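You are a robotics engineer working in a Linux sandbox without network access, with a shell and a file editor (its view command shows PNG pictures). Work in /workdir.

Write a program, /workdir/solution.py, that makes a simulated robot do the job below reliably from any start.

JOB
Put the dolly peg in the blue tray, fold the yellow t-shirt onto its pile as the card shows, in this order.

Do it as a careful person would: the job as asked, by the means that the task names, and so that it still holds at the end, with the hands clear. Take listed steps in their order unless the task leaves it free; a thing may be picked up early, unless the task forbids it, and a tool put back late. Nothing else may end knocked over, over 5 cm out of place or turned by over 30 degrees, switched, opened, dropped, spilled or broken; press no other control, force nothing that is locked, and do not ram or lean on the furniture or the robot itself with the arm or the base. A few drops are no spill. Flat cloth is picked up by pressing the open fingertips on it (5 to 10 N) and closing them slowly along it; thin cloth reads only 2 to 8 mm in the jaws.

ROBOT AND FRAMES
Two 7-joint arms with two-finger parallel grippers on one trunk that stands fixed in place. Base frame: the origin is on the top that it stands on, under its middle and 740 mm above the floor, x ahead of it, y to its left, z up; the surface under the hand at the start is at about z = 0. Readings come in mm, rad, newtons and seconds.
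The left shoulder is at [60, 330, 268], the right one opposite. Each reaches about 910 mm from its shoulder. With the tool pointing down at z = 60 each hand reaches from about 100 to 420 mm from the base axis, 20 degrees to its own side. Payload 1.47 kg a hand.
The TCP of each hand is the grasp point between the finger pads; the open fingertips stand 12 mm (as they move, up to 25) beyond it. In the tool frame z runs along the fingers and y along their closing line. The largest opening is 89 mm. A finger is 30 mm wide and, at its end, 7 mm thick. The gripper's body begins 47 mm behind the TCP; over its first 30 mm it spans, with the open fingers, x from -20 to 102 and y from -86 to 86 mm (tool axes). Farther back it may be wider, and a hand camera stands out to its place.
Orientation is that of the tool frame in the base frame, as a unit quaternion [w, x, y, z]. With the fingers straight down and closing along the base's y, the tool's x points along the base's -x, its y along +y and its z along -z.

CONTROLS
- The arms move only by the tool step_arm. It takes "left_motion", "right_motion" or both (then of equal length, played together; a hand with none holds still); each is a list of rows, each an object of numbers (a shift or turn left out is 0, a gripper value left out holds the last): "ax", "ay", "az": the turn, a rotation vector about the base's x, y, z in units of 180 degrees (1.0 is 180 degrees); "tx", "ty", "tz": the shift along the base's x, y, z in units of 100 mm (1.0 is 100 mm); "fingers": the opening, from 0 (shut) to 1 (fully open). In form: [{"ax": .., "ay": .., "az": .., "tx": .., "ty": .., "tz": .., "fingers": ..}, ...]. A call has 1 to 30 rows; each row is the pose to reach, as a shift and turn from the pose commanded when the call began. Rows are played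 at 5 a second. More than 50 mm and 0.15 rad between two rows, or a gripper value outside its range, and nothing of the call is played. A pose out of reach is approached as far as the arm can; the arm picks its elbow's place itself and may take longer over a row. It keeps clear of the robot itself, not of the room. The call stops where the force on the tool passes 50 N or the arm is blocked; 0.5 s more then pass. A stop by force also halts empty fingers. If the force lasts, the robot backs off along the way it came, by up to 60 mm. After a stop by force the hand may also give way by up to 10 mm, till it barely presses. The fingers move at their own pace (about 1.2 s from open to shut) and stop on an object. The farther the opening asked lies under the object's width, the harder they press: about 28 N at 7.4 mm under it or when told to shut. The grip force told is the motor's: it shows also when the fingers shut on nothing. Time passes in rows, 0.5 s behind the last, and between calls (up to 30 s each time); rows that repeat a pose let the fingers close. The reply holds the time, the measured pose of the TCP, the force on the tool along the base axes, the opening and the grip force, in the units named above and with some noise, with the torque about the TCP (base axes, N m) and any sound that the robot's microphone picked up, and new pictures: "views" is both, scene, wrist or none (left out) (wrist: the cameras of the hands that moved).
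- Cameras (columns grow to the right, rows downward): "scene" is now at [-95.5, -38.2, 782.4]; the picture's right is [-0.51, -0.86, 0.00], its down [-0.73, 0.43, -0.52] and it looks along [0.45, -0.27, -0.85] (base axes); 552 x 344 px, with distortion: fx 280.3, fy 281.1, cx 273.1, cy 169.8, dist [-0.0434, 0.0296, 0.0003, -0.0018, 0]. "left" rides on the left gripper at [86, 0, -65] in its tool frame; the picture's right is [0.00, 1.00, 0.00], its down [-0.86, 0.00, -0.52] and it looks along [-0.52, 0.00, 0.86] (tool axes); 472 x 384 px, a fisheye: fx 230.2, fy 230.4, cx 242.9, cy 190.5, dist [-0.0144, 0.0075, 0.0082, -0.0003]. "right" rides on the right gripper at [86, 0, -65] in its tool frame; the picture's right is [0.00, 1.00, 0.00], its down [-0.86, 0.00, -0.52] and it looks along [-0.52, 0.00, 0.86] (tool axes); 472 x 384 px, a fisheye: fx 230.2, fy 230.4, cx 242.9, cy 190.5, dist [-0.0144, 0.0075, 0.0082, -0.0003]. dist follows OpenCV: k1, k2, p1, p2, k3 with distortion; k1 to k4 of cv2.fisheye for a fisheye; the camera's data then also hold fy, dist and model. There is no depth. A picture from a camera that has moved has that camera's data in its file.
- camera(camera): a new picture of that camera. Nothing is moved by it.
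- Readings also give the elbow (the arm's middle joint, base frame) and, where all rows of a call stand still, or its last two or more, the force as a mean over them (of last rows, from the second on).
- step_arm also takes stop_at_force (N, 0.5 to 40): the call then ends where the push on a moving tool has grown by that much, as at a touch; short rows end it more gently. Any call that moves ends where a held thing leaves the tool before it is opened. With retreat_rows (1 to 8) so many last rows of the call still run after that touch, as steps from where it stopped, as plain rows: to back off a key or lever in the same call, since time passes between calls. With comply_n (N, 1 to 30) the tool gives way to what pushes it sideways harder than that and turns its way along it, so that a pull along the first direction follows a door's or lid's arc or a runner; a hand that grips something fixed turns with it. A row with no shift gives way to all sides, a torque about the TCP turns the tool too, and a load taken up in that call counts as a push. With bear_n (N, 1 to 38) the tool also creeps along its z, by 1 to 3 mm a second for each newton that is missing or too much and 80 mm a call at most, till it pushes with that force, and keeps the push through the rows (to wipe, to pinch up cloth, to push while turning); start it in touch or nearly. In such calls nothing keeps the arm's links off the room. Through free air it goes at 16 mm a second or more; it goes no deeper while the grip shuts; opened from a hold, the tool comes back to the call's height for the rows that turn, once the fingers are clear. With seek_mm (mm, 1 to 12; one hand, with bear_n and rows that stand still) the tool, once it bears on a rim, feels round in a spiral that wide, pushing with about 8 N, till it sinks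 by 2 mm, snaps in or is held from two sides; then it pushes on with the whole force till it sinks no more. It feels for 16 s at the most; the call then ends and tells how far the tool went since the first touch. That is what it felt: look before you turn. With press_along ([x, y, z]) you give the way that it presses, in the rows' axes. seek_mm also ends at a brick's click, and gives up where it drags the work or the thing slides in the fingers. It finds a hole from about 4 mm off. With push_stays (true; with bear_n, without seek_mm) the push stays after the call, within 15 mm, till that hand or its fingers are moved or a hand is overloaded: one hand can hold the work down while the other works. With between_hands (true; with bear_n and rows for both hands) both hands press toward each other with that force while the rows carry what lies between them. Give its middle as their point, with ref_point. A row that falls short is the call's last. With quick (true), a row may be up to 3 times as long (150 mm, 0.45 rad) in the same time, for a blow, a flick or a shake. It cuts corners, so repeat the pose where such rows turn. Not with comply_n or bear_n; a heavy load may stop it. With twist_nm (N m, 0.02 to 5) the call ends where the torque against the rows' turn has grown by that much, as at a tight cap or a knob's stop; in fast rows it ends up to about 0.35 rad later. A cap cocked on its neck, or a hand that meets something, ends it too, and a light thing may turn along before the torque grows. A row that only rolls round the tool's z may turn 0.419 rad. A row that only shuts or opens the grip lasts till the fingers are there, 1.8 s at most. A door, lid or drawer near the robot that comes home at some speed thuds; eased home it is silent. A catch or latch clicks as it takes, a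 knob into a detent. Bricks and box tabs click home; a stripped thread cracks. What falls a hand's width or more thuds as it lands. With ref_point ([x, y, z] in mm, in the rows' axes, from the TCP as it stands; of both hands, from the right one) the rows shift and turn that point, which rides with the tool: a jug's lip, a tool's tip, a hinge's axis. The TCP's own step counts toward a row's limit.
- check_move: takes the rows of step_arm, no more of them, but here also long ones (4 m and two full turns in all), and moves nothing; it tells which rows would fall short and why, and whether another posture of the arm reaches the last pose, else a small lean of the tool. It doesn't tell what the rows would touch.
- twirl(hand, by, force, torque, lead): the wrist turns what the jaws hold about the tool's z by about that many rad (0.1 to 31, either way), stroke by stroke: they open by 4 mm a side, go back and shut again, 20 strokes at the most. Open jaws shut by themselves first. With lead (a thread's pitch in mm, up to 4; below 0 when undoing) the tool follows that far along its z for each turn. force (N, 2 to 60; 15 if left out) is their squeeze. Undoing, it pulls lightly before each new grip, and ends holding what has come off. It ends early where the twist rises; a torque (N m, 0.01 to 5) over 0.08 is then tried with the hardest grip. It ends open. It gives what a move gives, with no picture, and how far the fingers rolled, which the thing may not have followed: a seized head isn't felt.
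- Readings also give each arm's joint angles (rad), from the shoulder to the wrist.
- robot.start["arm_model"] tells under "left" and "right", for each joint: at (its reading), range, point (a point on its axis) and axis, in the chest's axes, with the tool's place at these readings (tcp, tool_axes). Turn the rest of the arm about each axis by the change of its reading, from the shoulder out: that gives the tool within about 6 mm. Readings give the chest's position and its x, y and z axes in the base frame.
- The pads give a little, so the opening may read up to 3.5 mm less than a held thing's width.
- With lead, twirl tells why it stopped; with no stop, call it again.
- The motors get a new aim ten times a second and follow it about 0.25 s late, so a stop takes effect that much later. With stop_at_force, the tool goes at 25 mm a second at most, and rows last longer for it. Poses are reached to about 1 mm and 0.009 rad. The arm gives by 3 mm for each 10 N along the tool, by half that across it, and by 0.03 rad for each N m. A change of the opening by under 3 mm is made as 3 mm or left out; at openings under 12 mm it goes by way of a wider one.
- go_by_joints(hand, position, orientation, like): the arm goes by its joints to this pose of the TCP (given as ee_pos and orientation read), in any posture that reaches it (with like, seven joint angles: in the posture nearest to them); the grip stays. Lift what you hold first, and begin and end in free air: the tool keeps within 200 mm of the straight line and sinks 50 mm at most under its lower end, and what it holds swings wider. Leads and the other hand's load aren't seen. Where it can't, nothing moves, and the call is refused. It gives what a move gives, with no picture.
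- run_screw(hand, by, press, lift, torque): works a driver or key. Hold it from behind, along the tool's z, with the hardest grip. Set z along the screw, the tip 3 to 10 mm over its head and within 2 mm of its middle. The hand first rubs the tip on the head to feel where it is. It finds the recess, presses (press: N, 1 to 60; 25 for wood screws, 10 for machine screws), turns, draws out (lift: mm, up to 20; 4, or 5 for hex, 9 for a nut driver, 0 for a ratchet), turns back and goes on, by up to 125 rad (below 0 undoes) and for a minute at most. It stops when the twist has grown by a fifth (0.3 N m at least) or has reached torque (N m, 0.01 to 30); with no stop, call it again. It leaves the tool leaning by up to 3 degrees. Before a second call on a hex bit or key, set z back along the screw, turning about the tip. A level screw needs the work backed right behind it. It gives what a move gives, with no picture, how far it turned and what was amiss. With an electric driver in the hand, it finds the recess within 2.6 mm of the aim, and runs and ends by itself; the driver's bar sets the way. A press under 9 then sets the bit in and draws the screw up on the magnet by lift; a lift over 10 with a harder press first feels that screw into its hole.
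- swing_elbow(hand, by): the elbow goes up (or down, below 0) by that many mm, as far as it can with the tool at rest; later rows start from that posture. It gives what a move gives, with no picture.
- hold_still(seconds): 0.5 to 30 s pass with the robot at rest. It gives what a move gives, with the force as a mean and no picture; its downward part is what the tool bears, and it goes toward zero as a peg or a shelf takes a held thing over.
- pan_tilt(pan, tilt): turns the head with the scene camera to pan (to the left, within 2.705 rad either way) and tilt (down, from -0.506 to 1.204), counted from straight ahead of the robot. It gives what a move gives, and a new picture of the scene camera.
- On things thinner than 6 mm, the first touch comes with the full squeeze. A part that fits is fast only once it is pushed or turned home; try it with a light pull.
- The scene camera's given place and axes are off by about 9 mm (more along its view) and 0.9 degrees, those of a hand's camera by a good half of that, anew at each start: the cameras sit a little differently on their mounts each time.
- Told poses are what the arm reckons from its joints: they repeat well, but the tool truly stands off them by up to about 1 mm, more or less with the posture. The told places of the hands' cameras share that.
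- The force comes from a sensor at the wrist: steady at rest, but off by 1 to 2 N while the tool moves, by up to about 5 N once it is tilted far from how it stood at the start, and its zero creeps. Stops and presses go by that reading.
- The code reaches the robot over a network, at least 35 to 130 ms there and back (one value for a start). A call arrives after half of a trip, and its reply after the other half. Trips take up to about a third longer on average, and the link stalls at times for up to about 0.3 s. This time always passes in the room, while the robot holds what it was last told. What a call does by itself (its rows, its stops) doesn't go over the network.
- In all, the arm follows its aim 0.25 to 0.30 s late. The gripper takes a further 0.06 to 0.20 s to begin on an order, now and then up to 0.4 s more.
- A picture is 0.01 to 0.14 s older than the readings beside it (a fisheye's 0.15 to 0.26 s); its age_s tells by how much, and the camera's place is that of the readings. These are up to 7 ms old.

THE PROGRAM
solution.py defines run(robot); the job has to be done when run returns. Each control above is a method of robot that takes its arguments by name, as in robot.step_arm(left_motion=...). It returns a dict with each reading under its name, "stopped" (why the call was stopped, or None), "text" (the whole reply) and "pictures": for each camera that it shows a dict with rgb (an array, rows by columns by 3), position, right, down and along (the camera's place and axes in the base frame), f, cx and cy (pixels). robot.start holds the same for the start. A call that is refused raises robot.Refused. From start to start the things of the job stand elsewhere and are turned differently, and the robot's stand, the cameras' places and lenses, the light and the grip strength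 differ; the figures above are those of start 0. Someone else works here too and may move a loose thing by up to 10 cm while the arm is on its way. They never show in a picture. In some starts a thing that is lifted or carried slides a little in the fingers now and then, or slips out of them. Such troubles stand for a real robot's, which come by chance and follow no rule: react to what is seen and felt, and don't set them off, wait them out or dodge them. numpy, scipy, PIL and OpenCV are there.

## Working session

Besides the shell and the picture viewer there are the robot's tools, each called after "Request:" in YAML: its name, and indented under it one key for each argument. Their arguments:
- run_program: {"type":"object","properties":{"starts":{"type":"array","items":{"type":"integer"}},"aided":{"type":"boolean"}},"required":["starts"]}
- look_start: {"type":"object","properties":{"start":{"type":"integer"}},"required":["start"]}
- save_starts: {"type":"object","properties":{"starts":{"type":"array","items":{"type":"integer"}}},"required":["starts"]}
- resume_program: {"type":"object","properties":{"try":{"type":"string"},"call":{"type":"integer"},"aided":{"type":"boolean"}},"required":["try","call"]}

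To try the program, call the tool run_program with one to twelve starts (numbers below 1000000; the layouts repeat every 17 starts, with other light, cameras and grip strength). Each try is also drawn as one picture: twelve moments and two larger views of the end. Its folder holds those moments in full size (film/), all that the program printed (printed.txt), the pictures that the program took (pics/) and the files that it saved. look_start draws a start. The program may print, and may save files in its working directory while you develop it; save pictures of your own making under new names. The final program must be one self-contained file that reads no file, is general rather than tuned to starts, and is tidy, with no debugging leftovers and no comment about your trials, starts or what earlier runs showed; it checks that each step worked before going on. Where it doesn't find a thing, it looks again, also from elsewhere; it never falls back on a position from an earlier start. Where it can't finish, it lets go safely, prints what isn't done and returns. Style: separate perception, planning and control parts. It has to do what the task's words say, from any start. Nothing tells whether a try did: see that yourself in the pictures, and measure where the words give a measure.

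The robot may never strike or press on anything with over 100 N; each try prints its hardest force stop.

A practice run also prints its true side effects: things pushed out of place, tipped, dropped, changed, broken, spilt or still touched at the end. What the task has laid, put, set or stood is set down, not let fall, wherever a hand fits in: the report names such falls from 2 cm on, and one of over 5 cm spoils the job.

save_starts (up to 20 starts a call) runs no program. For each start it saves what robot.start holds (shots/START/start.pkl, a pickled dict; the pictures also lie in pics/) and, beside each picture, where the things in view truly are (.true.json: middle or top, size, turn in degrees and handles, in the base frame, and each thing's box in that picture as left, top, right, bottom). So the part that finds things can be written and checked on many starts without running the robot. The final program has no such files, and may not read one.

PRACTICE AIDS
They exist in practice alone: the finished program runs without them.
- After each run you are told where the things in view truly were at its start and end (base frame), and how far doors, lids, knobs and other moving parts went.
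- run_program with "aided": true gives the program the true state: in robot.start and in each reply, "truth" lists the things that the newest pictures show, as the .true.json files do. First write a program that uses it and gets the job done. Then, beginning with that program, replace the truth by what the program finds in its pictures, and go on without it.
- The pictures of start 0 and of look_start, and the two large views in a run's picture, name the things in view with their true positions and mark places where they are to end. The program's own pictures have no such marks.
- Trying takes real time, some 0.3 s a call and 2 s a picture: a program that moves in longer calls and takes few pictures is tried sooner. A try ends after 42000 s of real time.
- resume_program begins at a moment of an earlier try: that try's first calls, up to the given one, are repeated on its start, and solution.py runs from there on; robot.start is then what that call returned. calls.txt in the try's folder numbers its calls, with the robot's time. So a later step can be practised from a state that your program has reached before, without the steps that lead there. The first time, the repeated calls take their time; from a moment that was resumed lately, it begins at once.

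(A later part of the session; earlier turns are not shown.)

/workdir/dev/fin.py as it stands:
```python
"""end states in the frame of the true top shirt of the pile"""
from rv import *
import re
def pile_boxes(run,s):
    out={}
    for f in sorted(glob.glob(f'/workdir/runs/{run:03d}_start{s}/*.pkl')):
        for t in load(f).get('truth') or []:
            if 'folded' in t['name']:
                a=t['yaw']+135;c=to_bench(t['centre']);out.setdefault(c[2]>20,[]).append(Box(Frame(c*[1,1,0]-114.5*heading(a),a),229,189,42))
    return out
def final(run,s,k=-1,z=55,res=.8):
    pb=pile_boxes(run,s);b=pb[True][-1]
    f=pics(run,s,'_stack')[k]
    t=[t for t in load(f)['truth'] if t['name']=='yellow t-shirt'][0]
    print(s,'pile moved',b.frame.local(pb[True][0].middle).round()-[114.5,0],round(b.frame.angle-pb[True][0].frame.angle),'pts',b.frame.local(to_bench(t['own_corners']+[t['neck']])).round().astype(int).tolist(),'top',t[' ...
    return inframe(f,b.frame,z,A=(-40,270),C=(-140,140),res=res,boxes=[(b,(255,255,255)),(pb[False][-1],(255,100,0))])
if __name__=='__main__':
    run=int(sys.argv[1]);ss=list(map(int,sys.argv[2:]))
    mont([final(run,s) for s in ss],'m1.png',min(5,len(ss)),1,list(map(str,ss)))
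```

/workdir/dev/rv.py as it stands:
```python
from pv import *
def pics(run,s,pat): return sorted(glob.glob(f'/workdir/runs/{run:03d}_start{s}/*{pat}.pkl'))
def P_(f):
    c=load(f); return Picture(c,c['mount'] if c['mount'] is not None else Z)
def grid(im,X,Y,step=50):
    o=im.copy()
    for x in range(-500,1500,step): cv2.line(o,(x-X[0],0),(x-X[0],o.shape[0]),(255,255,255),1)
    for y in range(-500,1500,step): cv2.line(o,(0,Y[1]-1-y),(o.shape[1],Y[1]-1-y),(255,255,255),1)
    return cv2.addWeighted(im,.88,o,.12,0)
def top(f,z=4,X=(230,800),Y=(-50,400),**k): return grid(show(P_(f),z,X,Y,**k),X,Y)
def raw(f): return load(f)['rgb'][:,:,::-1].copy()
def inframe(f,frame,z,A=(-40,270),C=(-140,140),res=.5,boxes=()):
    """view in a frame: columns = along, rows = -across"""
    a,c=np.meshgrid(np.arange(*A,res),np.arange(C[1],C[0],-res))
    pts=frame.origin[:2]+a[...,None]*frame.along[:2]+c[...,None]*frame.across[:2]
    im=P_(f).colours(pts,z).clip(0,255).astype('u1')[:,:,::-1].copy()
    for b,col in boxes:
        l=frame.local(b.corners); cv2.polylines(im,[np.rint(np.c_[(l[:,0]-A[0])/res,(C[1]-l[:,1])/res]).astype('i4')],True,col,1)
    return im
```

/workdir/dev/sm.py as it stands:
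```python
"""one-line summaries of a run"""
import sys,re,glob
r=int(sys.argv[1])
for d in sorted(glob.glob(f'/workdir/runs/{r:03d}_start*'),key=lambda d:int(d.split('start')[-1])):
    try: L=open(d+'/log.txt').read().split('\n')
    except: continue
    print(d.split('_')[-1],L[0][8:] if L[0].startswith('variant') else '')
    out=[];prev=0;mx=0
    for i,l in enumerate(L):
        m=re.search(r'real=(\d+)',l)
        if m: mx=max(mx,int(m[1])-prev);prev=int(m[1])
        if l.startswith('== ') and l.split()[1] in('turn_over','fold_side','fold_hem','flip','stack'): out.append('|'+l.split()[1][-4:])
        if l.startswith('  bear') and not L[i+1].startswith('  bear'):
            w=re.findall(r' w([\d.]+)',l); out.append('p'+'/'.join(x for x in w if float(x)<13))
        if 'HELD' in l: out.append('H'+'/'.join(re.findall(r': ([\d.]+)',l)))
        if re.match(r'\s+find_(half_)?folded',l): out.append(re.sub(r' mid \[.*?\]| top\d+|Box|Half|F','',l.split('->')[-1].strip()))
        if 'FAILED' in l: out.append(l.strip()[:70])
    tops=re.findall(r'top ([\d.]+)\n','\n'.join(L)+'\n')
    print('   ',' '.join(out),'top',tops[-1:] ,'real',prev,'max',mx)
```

Request:
run_program:
  starts: [0,1,2,3,4,5,7,10,6,9,12,13]
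  aided: true

```text
start 0: the program ran to its end; ended at 221 s after 148 calls; force stops 0; side effects: none; picture: runs/017_start0/film.png
truly, at the start (base frame, mm): dolly peg middle [642.0, -356.0, 8.0], turned -111.0 degrees; dolly tray top [206.0, 18.0, 4.0], turned 109.0 degrees; yellow t-shirt middle [377.0, -259.0, 2.0], its own corners (two of the hem, then the upper outer ends) [[659.0, -213.0, 2.0], [424.0, 22.0, 2.0], [118.0, -162.0, 3.0], [475.0, -519.0, 3.0]], the middle of its top edge [234.0, -402.0, 2.0], 100% lying open; folding card middle [363.0, -704.0, 133.0], turned 128.0 degrees; blue tray middle [206.0, 18.0, 15.0], turned 109.0 degrees; folded yellow t-shirt middle [725.0, -537.0, 31.0], turned 108.0 degrees; folded yellow t-shirt middle [733.0, -542.0, 10.0], turned 106.0 degrees
truly, at the end (base frame, mm): dolly peg middle [205.0, 15.0, 12.0], turned -161.0 degrees; dolly tray top [206.0, 18.0, 4.0], turned 109.0 degrees; yellow t-shirt middle [727.0, -541.0, 63.0], its own corners (two of the hem, then the upper outer ends) [[664.0, -563.0, 63.0], [595.0, -526.0, 76.0], [746.0, -583.0, 50.0], [709.0, -484.0, 63.0]], the middle of its top edge [651.0, -564.0, 59.0], 24% lying open; folded yellow t-shirt middle [725.0, -537.0, 31.0], turned 108.0 degrees; blue tray middle [206.0, 18.0, 15.0], turned 109.0 degrees; folded yellow t-shirt middle [733.0, -542.0, 10.0], turned 106.0 degrees; folding card middle [363.0, -704.0, 133.0], turned 128.0 degrees

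start 1: the program ran to its end; ended at 224 s after 147 calls; force stops 0; side effects: none; picture: runs/017_start1/film.png
truly, at the start (base frame, mm): dolly peg middle [668.0, -346.0, 8.0], turned 178.0 degrees; dolly tray top [348.0, -30.0, 4.0], turned 130.0 degrees; yellow t-shirt middle [413.0, -294.0, 2.0], its own corners (two of the hem, then the upper outer ends) [[694.0, -248.0, 2.0], [459.0, -13.0, 2.0], [153.0, -197.0, 3.0], [510.0, -554.0, 3.0]], the middle of its top edge [269.0, -438.0, 2.0], 100% lying open; blue tray middle [348.0, -30.0, 15.0], turned 130.0 degrees; folding card middle [314.0, -692.0, 133.0], turned 138.0 degrees
truly, at the end (base frame, mm): dolly peg middle [349.0, -30.0, 12.0], turned -139.0 degrees; dolly tray top [348.0, -30.0, 4.0], turned 130.0 degrees; yellow t-shirt middle [731.0, -593.0, 58.0], its own corners (two of the hem, then the upper outer ends) [[618.0, -659.0, 43.0], [610.0, -602.0, 51.0], [780.0, -649.0, 52.0], [692.0, -551.0, 57.0]], the middle of its top edge [662.0, -629.0, 51.0], 26% lying open; blue tray middle [348.0, -30.0, 15.0], turned 130.0 degrees; folded yellow t-shirt middle [725.0, -583.0, 31.0], turned 122.0 degrees; folded yellow t-shirt middle [727.0, -583.0, 10.0], turned 119.0 degrees; folding card middle [314.0, -692.0, 133.0], turned 138.0 degrees

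start 2: the program ran to its end; ended at 228 s after 158 calls; force stops 0; side effects: none; picture: runs/017_start2/film.png
truly, at the start (base frame, mm): dolly peg middle [711.0, -318.0, 8.0], turned -131.0 degrees; dolly tray top [211.0, -72.0, 4.0], turned 130.0 degrees; yellow t-shirt middle [413.0, -294.0, 2.0], its own corners (two of the hem, then the upper outer ends) [[694.0, -248.0, 2.0], [459.0, -13.0, 2.0], [153.0, -197.0, 3.0], [510.0, -554.0, 3.0]], the middle of its top edge [269.0, -438.0, 2.0], 100% lying open; folding card middle [452.0, -780.0, 133.0], turned 129.0 degrees; blue tray middle [211.0, -72.0, 15.0], turned 130.0 degrees; folded yellow t-shirt middle [687.0, -603.0, 31.0], turned 130.0 degrees; folded yellow t-shirt middle [687.0, -601.0, 10.0], turned 127.0 degrees
truly, at the end (base frame, mm): dolly peg middle [211.0, -74.0, 12.0], turned -140.0 degrees; dolly tray top [211.0, -72.0, 4.0], turned 130.0 degrees; yellow t-shirt middle [651.0, -507.0, 38.0], its own corners (two of the hem, then the upper outer ends) [[749.0, -636.0, 43.0], [576.0, -680.0, 68.0], [615.0, -470.0, 12.0], [673.0, -385.0, 40.0]], the middle of its top edge [649.0, -464.0, 2.0], 30% lying open; folded yellow t-shirt middle [687.0, -603.0, 31.0], turned 130.0 degrees; folded yellow t-shirt middle [687.0, -601.0, 10.0], turned 127.0 degrees; blue tray middle [211.0, -72.0, 15.0], turned 130.0 degrees; folding card middle [452.0, -780.0, 133.0], turned 129.0 degrees

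start 3: the program ran to its end; ended at 243 s after 148 calls; force stops 0; side effects: none; picture: runs/017_start3/film.png
truly, at the start (base frame, mm): dolly peg middle [622.0, -398.0, 8.0], turned -128.0 degrees; dolly tray top [297.0, 28.0, 4.0], turned 142.0 degrees; yellow t-shirt middle [413.0, -294.0, 2.0], its own corners (two of the hem, then the upper outer ends) [[694.0, -248.0, 2.0], [459.0, -13.0, 2.0], [153.0, -197.0, 3.0], [510.0, -554.0, 3.0]], the middle of its top edge [269.0, -438.0, 2.0], 100% lying open; blue tray middle [297.0, 28.0, 15.0], turned 142.0 degrees; folded yellow t-shirt middle [735.0, -554.0, 31.0], turned 130.0 degrees; folding card middle [478.0, -796.0, 133.0], turned 123.0 degrees; folded yellow t-shirt middle [735.0, -552.0, 10.0], turned 127.0 degrees
truly, at the end (base frame, mm): dolly peg middle [297.0, 26.0, 12.0], turned -128.0 degrees; dolly tray top [297.0, 28.0, 4.0], turned 142.0 degrees; yellow t-shirt middle [700.0, -460.0, 37.0], its own corners (two of the hem, then the upper outer ends) [[757.0, -517.0, 78.0], [739.0, -494.0, 73.0], [619.0, -444.0, 3.0], [677.0, -349.0, 18.0]], the middle of its top edge [614.0, -419.0, 2.0], 30% lying open; blue tray middle [297.0, 28.0, 15.0], turned 142.0 degrees; folded yellow t-shirt middle [735.0, -554.0, 31.0], turned 130.0 degrees; folded yellow t-shirt middle [735.0, -552.0, 10.0], turned 127.0 degrees; folding card middle [478.0, -796.0, 133.0], turned 123.0 degrees

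start 4: the program ran to its end; ended at 218 s after 147 calls; force stops 0; side effects: none; picture: runs/017_start4/film.png
truly, at the start (base frame, mm): dolly peg middle [665.0, -393.0, 8.0], turned -126.0 degrees; dolly tray top [212.0, -28.0, 4.0], turned 141.0 degrees; yellow t-shirt middle [413.0, -294.0, 2.0], its own corners (two of the hem, then the upper outer ends) [[694.0, -248.0, 2.0], [459.0, -13.0, 2.0], [153.0, -197.0, 3.0], [510.0, -554.0, 3.0]], the middle of its top edge [269.0, -438.0, 2.0], 100% lying open; folding card middle [465.0, -758.0, 133.0], turned 134.0 degrees; blue tray middle [212.0, -28.0, 15.0], turned 141.0 degrees
truly, at the end (base frame, mm): dolly peg middle [211.0, -29.0, 12.0], turned -129.0 degrees; dolly tray top [212.0, -28.0, 4.0], turned 141.0 degrees; yellow t-shirt middle [821.0, -517.0, 61.0], its own corners (two of the hem, then the upper outer ends) [[735.0, -603.0, 55.0], [712.0, -531.0, 53.0], [839.0, -563.0, 53.0], [777.0, -465.0, 80.0]], the middle of its top edge [735.0, -561.0, 49.0], 24% lying open; folded yellow t-shirt middle [797.0, -512.0, 31.0], turned 135.0 degrees; blue tray middle [212.0, -28.0, 15.0], turned 141.0 degrees; folded yellow t-shirt middle [800.0, -513.0, 10.0], turned 133.0 degrees; folding card middle [465.0, -758.0, 133.0], turned 134.0 degrees
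Not done: the pile is not in view

start 5: the program ran to its end; ended at 236 s after 148 calls; force stops 0; side effects: none; picture: runs/017_start5/film.png
truly, at the start (base frame, mm): dolly peg middle [650.0, -437.0, 8.0], turned -120.0 degrees; dolly tray top [205.0, -67.0, 4.0], turned 133.0 degrees; yellow t-shirt middle [413.0, -294.0, 2.0], its own corners (two of the hem, then the upper outer ends) [[694.0, -248.0, 2.0], [459.0, -13.0, 2.0], [153.0, -197.0, 3.0], [510.0, -554.0, 3.0]], the middle of its top edge [269.0, -438.0, 2.0], 100% lying open; folding card middle [341.0, -692.0, 133.0], turned 134.0 degrees; blue tray middle [205.0, -67.0, 15.0], turned 133.0 degrees
truly, at the end (base frame, mm): dolly peg middle [203.0, -69.0, 12.0], turned -136.0 degrees; dolly tray top [205.0, -67.0, 4.0], turned 133.0 degrees; yellow t-shirt middle [769.0, -574.0, 56.0], its own corners (two of the hem, then the upper outer ends) [[704.0, -672.0, 33.0], [667.0, -619.0, 52.0], [813.0, -626.0, 52.0], [714.0, -560.0, 55.0]], the middle of its top edge [726.0, -646.0, 52.0], 25% lying open; folded yellow t-shirt middle [760.0, -553.0, 31.0], turned 152.0 degrees; folded yellow t-shirt middle [767.0, -557.0, 10.0], turned 149.0 degrees; blue tray middle [205.0, -67.0, 15.0], turned 133.0 degrees; folding card middle [341.0, -692.0, 133.0], turned 134.0 degrees

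start 7: the program ran to its end; ended at 228 s after 146 calls; force stops 0; side effects: none; picture: runs/017_start7/film.png
truly, at the start (base frame, mm): dolly peg middle [662.0, -327.0, 8.0], turned -173.0 degrees; dolly tray top [266.0, 59.0, 4.0], turned 153.0 degrees; yellow t-shirt middle [377.0, -259.0, 2.0], its own corners (two of the hem, then the upper outer ends) [[659.0, -213.0, 2.0], [424.0, 23.0, 2.0], [118.0, -162.0, 3.0], [475.0, -519.0, 3.0]], the middle of its top edge [234.0, -402.0, 2.0], 100% lying open; blue tray middle [266.0, 59.0, 15.0], turned 153.0 degrees; folding card middle [360.0, -714.0, 133.0], turned 143.0 degrees; folded yellow t-shirt middle [746.0, -534.0, 31.0], turned 161.0 degrees; folded yellow t-shirt middle [748.0, -531.0, 10.0], turned 159.0 degrees
truly, at the end (base frame, mm): dolly peg middle [265.0, 56.0, 12.0], turned -117.0 degrees; dolly tray top [266.0, 59.0, 4.0], turned 153.0 degrees; yellow t-shirt middle [743.0, -552.0, 57.0], its own corners (two of the hem, then the upper outer ends) [[739.0, -660.0, 59.0], [653.0, -628.0, 46.0], [771.0, -589.0, 49.0], [679.0, -554.0, 58.0]], the middle of its top edge [717.0, -613.0, 53.0], 27% lying open; blue tray middle [266.0, 59.0, 15.0], turned 153.0 degrees; folded yellow t-shirt middle [746.0, -534.0, 31.0], turned 161.0 degrees; folded yellow t-shirt middle [748.0, -531.0, 10.0], turned 159.0 degrees; folding card middle [360.0, -714.0, 133.0], turned 143.0 degrees

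start 10: the program ran to its end; ended at 227 s after 147 calls; force stops 0; side effects: none; picture: runs/017_start10/film.png
truly, at the start (base frame, mm): dolly peg middle [635.0, -478.0, 8.0], turned -126.0 degrees; dolly tray top [242.0, -54.0, 4.0], turned 140.0 degrees; yellow t-shirt middle [413.0, -294.0, 2.0], its own corners (two of the hem, then the upper outer ends) [[694.0, -248.0, 2.0], [459.0, -13.0, 2.0], [153.0, -197.0, 3.0], [510.0, -554.0, 3.0]], the middle of its top edge [269.0, -438.0, 2.0], 100% lying open; folding card middle [295.0, -668.0, 133.0], turned 137.0 degrees; blue tray middle [242.0, -54.0, 15.0], turned 140.0 degrees
truly, at the end (base frame, mm): dolly peg middle [243.0, -56.0, 12.0], turned -130.0 degrees; dolly tray top [242.0, -54.0, 4.0], turned 140.0 degrees; yellow t-shirt middle [754.0, -536.0, 43.0], its own corners (two of the hem, then the upper outer ends) [[743.0, -576.0, 70.0], [639.0, -618.0, 58.0], [706.0, -521.0, 8.0], [799.0, -436.0, 25.0]], the middle of its top edge [718.0, -483.0, 2.0], 29% lying open; folded yellow t-shirt middle [768.0, -602.0, 31.0], turned 103.0 degrees; blue tray middle [242.0, -54.0, 15.0], turned 140.0 degrees; folded yellow t-shirt middle [775.0, -607.0, 10.0], turned 100.0 degrees

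start 6: the program ran to its end; ended at 257 s after 179 calls; force stops 0; side effects: none; picture: runs/017_start6/film.png
truly, at the start (base frame, mm): dolly peg middle [729.0, -387.0, 8.0], turned -127.0 degrees; dolly tray top [202.0, -37.0, 4.0], turned 167.0 degrees; yellow t-shirt middle [413.0, -294.0, 2.0], its own corners (two of the hem, then the upper outer ends) [[694.0, -248.0, 2.0], [459.0, -13.0, 2.0], [153.0, -197.0, 3.0], [510.0, -554.0, 3.0]], the middle of its top edge [269.0, -438.0, 2.0], 100% lying open; folding card middle [468.0, -789.0, 133.0], turned 139.0 degrees; blue tray middle [202.0, -37.0, 15.0], turned 167.0 degrees; folded yellow t-shirt middle [752.0, -619.0, 31.0], turned 163.0 degrees; folded yellow t-shirt middle [753.0, -616.0, 10.0], turned 160.0 degrees
truly, at the end (base frame, mm): dolly peg middle [203.0, -40.0, 12.0], turned -104.0 degrees; dolly tray top [202.0, -37.0, 4.0], turned 167.0 degrees; yellow t-shirt middle [771.0, -631.0, 54.0], its own corners (two of the hem, then the upper outer ends) [[809.0, -743.0, 52.0], [734.0, -704.0, 50.0], [778.0, -611.0, 46.0], [728.0, -625.0, 61.0]], the middle of its top edge [777.0, -724.0, 51.0], 28% lying open; folded yellow t-shirt middle [778.0, -620.0, 31.0], turned 170.0 degrees; folded yellow t-shirt middle [763.0, -616.0, 10.0], turned 163.0 degrees; blue tray middle [202.0, -37.0, 15.0], turned 167.0 degrees; folding card middle [468.0, -789.0, 133.0], turned 139.0 degrees

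start 9: the program ran to its end; ended at 254 s after 181 calls; force stops 0; side effects: none; picture: runs/017_start9/film.png
truly, at the start (base frame, mm): dolly peg middle [630.0, -435.0, 8.0], turned -126.0 degrees; dolly tray top [198.0, -33.0, 4.0], turned 161.0 degrees; yellow t-shirt middle [413.0, -294.0, 2.0], its own corners (two of the hem, then the upper outer ends) [[694.0, -248.0, 2.0], [459.0, -13.0, 2.0], [153.0, -197.0, 3.0], [510.0, -554.0, 3.0]], the middle of its top edge [269.0, -438.0, 2.0], 100% lying open; folding card middle [429.0, -807.0, 133.0], turned 131.0 degrees; folded yellow t-shirt middle [739.0, -597.0, 31.0], turned 111.0 degrees; blue tray middle [198.0, -33.0, 15.0], turned 161.0 degrees; folded yellow t-shirt middle [746.0, -602.0, 10.0], turned 108.0 degrees
truly, at the end (base frame, mm): dolly peg middle [199.0, -34.0, 12.0], turned -109.0 degrees; dolly tray top [198.0, -33.0, 4.0], turned 161.0 degrees; yellow t-shirt middle [767.0, -605.0, 56.0], its own corners (two of the hem, then the upper outer ends) [[699.0, -672.0, 64.0], [665.0, -594.0, 53.0], [802.0, -614.0, 55.0], [748.0, -572.0, 51.0]], the middle of its top edge [688.0, -660.0, 62.0], 26% lying open; folded yellow t-shirt middle [743.0, -627.0, 31.0], turned 101.0 degrees; folded yellow t-shirt middle [747.0, -604.0, 10.0], turned 108.0 degrees; blue tray middle [198.0, -33.0, 15.0], turned 161.0 degrees; folding card middle [429.0, -807.0, 133.0], turned 131.0 degrees

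start 12: the program ran to its end; ended at 270 s after 179 calls; force stops 0; side effects: none; picture: runs/017_start12/film.png
truly, at the start (base frame, mm): dolly peg middle [639.0, -313.0, 8.0], turned -111.0 degrees; dolly tray top [217.0, 12.0, 4.0], turned 113.0 degrees; yellow t-shirt middle [377.0, -259.0, 2.0], its own corners (two of the hem, then the upper outer ends) [[659.0, -213.0, 2.0], [424.0, 22.0, 2.0], [118.0, -162.0, 3.0], [475.0, -519.0, 3.0]], the middle of its top edge [234.0, -402.0, 2.0], 100% lying open; folding card middle [316.0, -659.0, 133.0], turned 134.0 degrees; blue tray middle [217.0, 12.0, 15.0], turned 113.0 degrees; folded yellow t-shirt middle [698.0, -562.0, 31.0], turned 147.0 degrees
truly, at the end (base frame, mm): dolly peg middle [216.0, 10.0, 12.0], turned -157.0 degrees; dolly tray top [217.0, 12.0, 4.0], turned 113.0 degrees; yellow t-shirt middle [692.0, -584.0, 46.0], its own corners (two of the hem, then the upper outer ends) [[754.0, -685.0, 59.0], [626.0, -648.0, 26.0], [685.0, -631.0, 43.0], [714.0, -543.0, 52.0]], the middle of its top edge [780.0, -630.0, 45.0], 24% lying open; blue tray middle [217.0, 12.0, 15.0], turned 113.0 degrees; folded yellow t-shirt middle [712.0, -571.0, 10.0], turned 147.0 degrees; folded yellow t-shirt middle [802.0, -575.0, 31.0], turned 180.0 degrees; folding card middle [316.0, -659.0, 133.0], turned 134.0 degrees

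start 13: the program ran to its end; ended at 260 s after 180 calls; force stops 0; side effects: none; picture: runs/017_start13/film.png
truly, at the start (base frame, mm): dolly peg middle [600.0, -334.0, 8.0], turned -145.0 degrees; dolly tray top [236.0, 24.0, 4.0], turned 117.0 degrees; yellow t-shirt middle [377.0, -259.0, 2.0], its own corners (two of the hem, then the upper outer ends) [[659.0, -213.0, 2.0], [424.0, 22.0, 2.0], [118.0, -162.0, 3.0], [475.0, -519.0, 3.0]], the middle of its top edge [234.0, -402.0, 2.0], 100% lying open; folding card middle [370.0, -722.0, 133.0], turned 133.0 degrees; blue tray middle [236.0, 24.0, 15.0], turned 117.0 degrees; folded yellow t-shirt middle [708.0, -550.0, 31.0], turned 103.0 degrees; folded yellow t-shirt middle [715.0, -554.0, 10.0], turned 100.0 degrees
truly, at the end (base frame, mm): dolly peg middle [236.0, 22.0, 12.0], turned -153.0 degrees; dolly tray top [236.0, 24.0, 4.0], turned 117.0 degrees; yellow t-shirt middle [749.0, -569.0, 53.0], its own corners (two of the hem, then the upper outer ends) [[665.0, -601.0, 65.0], [647.0, -540.0, 48.0], [775.0, -589.0, 58.0], [737.0, -525.0, 60.0]], the middle of its top edge [660.0, -586.0, 60.0], 24% lying open; blue tray middle [236.0, 24.0, 15.0], turned 117.0 degrees; folded yellow t-shirt middle [694.0, -611.0, 31.0], turned 78.0 degrees; folded yellow t-shirt middle [715.0, -554.0, 10.0], turned 100.0 degrees; folding card middle [370.0, -722.0, 133.0], turned 133.0 degrees
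```

```bash
cd /workdir/dev; python3 sm.py 17; python3 fin.py 17 0 1 2 3 4 5 7 10 6 9 12 13
```

```text
start0 0 {}
    |over p p p10.0 p4.4/3.6 H4.4/3.6 |side ((266,82 a-16.2) corner [ -6. 246.] tip [326. 347.]) p p p12.8/12.8 p4.8/2.4 H2.4/2.4 |_hem ((296,175 a-14.3) L441 W182) p p p p p10.8/11.6 p6.4/4.8 H6.4/4.8 |tack p p p p p p6.8 H6.4 top ['110.0'] real 3691 max 221
start1 1 {'bl': -9, 'als': 26, 'ci': 13, 'cw': 3}
    |over p p p10.8 p4.8/4.0 H3.2/4.0 |side ((306,64 a-13.3) corner [ -2. 250.] tip [330. 346.]) p p p12.0/11.2 p2.8/2.4 H2.8/2.4 |_hem ((327,150 a-10.9) L443 W167) p p p p p10.8/10.8 p4.4/4.0 H4.4/4.0 |tack p p p p p p4.8 H4.8 top ['106.0'] real 3797 max 441
start2 2 {'bl': -9, 'als': 26, 'ci': 13, 'fg': 52, 'op': 15, 'cw': 6}
    |over p p p10.9 p3.6/4.3 H3.3/4.0 |side ((283,75 a-14.9) corner [ -4. 244.] tip [326. 346.]) p p p12.9/10.9 p2.3/3.3 H2.3/2.0 |_hem ((302,161 a-12.0) L442 W173) p p p p p11.6/10.9 p2.6/3.6 p3.6 p3.6 p3.6 p3.6 p3.6 p5.9/3.6 H5.0/3.6 |tack p p p p p p5.9 H5.3 top ['93.0'] real 3950 max 549
start3 3 {'fg': 34, 'se': 2, 'cw': 4}
    |over p p p10.8 p4.3/4.1 H4.3/4.1 |side ((265,77 a-15.5) corner [ -6. 249.] tip [328. 348.]) p p p12.4/12.4 p4.3/3.2 H2.4/1.9 |_hem ((289,173 a-14.0) L444 W179) p p p p p11.9/12.4 p5.9/3.2 H4.3/3.2 |tack p p p p p11.6 p4.3 H2.7 top ['98.0'] real 3963 max 459
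start4 4 {'bl': -9, 'als': 26, 'ci': 13, 'fg': 36, 'cw': 4, 'ol': 20}
    |over p p p10.4 p4.0/3.5 H4.0/3.2 |side ((269,79 a-15.6) corner [ -7. 244.] tip [318. 343.]) p p p12.5 p2.9/2.4 H2.9/1.9 |_hem ((289,167 a-13.3) L441 W167) p p p p p9.9/11.5 p3.5/4.8 H3.5/4.5 |tack p p p p p12.5 p3.2 H3.2 find_printed FAILED NotSeen('the pile is not in view') top ['105.0'] real 3723 max 224
start5 5 {'bl': -9, 'als': 26, 'ci': 13, 'cl': 26, 'se': 2.5, 'op': 20}
    |over p p p10.3 p4.2/4.2 H4.2/3.4 |side ((269,70 a-14.6) corner [ -4. 243.] tip [331. 347.]) p p p11.0 p3.0/2.7 H3.0/2.7 |_hem ((290,158 a-11.6) L442 W175) p p p p p10.6/10.6 p3.4/3.4 H3.0/3.4 |tack p p p p p p6.8 H4.2 top ['98.0'] real 3900 max 467
start6 6 {'mode': 'two', 'cl': 30, 'reach': 785, 'cw': 3}
    |over p p p11.1 p4.1/3.7 H4.1/3.7 |side ((267,80 a-16.2) corner [ -9. 242.] tip [320. 346.]) p p p12.6/12.9 p3.0/1.9 H2.2/1.9 |_hem ((293,176 a-15.4) L436 W179) p p p p p10.7/12.6 p5.2/6.3 H4.8/5.9 |flip p p p p p p7.0/7.0 H6.3/6.7 |tack ((527,245 a246.6) L213 W203) p p p p p p p7.0 H6.7 top ['84.0'] real 4518 max 434
start7 7 {'cl': 26, 'fg': 50, 'cscoop': False, 'oz': 34, 'cw': 7}
    |over p p p11.2 p3.9/3.9 H3.6/3.9 |side ((259,74 a-14.9) corner [ -7. 236.] tip [326. 346.]) p p p12.9/12.9 p3.6/2.0 H2.5/2.0 |_hem ((287,167 a-13.2) L438 W178) p p p p6.4/5.6 H6.4/5.3 |tack p p p p p p4.8 H4.5 top ['106.0'] real 3978 max 527
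start9 9 {'mode': 'two', 'cl': 30, 'reach': 785, 'fu': 90, 'se': 2.5, 'cw': 6}
    |over p p p12.8 p4.0/4.0 H4.0/3.6 |side ((265,78 a-15.8) corner [ -9. 243.] tip [323. 346.]) p p p p2.9/3.2 H2.9/2.0 |_hem ((291,172 a-13.8) L438 W178) p p p p p12.8 p6.5/4.3 H5.9/4.0 |flip p p p p p p p6.8/7.6 H6.5/6.5 |tack ((569,223 a224.1) L193 W203) p p p p p p p7.9 H6.8 top ['94.0'] real 4480 max 465
start10 10 {'bl': -9, 'als': 26, 'ci': 13, 'se': 0, 'ob': -15, 'fs': 34, 'cw': 2}
    |over p p p11.2 p3.7/3.7 H3.7/3.7 |side ((285,73 a-15.1) corner [ -3. 251.] tip [333. 347.]) p p p11.6/11.6 p3.1/3.1 H2.7/2.0 |_hem ((308,162 a-13.1) L444 W167) p p p p p11.2/9.9 p4.4/3.7 H4.1/3.7 |tack p p p p p p6.1 H4.8 top ['106.0'] real 3829 max 233
start12 12 {'mode': 'two', 'cl': 30, 'reach': 785, 'fu': 45, 'fg': 34, 'cw': 4}
    |over p p p10.3 p4.1/3.6 H3.6/3.6 |side ((264,73 a-15.3) corner [-12. 239.] tip [320. 347.]) p p p12.5/12.5 p4.1/3.6 H2.4/1.9 |_hem ((288,169 a-13.9) L437 W179) p p p p p12.5/10.8 p6.0/4.3 H4.8/4.3 |flip p p p p p p11.5/11.5 p4.1/4.3 H4.1/3.6 |tack ((565,223 a227.6) L203 W211) p p p p p p4.8 H3.1 top ['84.0'] real 4595 max 460
start13 13 {'mode': 'two', 'cl': 26, 'reach': 785, 'fu': 90, 'fg': 48, 'gg': 48}
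    |over p p p10.9 p4.3/4.3 H4.3/4.3 |side ((263,82 a-16.1) corner [ -6. 245.] tip [325. 347.]) p p p p3.5/2.0 H3.1/2.0 |_hem ((292,176 a-14.6) L439 W180) p p p p p12.1/12.5 p5.5/3.9 H5.5/3.9 |flip p p p p p p7.0/7.4 H6.2/6.6 |tack ((566,224 a236.1) L202 W192) p p p p p p p9.8 H8.2 top ['81.0'] real 4580 max 454
0 pile moved [ 0.5 -0. ] 0 pts [[181, 6], [235, -51], [109, 50], [113, -55], [193, 3]] top 110.0 mid [114.   4.]
1 pile moved [-0.5  0. ] 0 pts [[246, 8], [222, -45], [103, 85], [126, -45], [192, 6]] top 106.0 mid [115.  12.]
2 pile moved [ 0.5 -0. ] 0 pts [[88, 65], [249, -12], [84, -148], [-15, -176], [54, -131]] top 93.0 mid [ 80. -97.]
3 pile moved [ 0.5 -0. ] 0 pts [[74, -14], [73, -43], [133, -159], [27, -194], [120, -181]] top 98.0 mid [ 81. -95.]
4 pile moved [-0.5  0. ] 0 pts [[223, 21], [188, -47], [121, 66], [95, -47], [193, -9]] top 105.0 mid [101.  21.]
5 pile moved [0.5 0. ] 0 pts [[246, 6], [216, -51], [154, 81], [142, -37], [213, 14]] top 98.0 mid [129.  18.]
7 pile moved [0.5 0. ] 0 pts [[236, 34], [234, -57], [158, 42], [155, -57], [199, -2]] top 106.0 mid [132.   3.]
10 pile moved [ 0.5 -0. ] 0 pts [[133, -31], [244, -13], [157, -93], [47, -155], [136, -127]] top 106.0 mid [113. -67.]
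6 pile moved [  3.5 -26. ] 7 pts [[230, 52], [205, -29], [106, -2], [128, -48], [217, 17]] top 84.0 mid [127.  -5.]
9 pile moved [ -1.5 -30. ] -10 pts [[166, 36], [185, -47], [54, -2], [99, -53], [175, 22]] top 94.0 mid [ 87. -17.]
12 pile moved [ -12.5 -104. ] 33 pts [[225, -48], [188, -176], [171, -117], [82, -88], [170, -22]] top 84.0 mid [ 124. -110.]
13 pile moved [ -1.5 -63. ] -25 pts [[145, -4], [175, -60], [40, -38], [90, -93], [153, -17]] top 81.0 mid [ 69. -53.]
```

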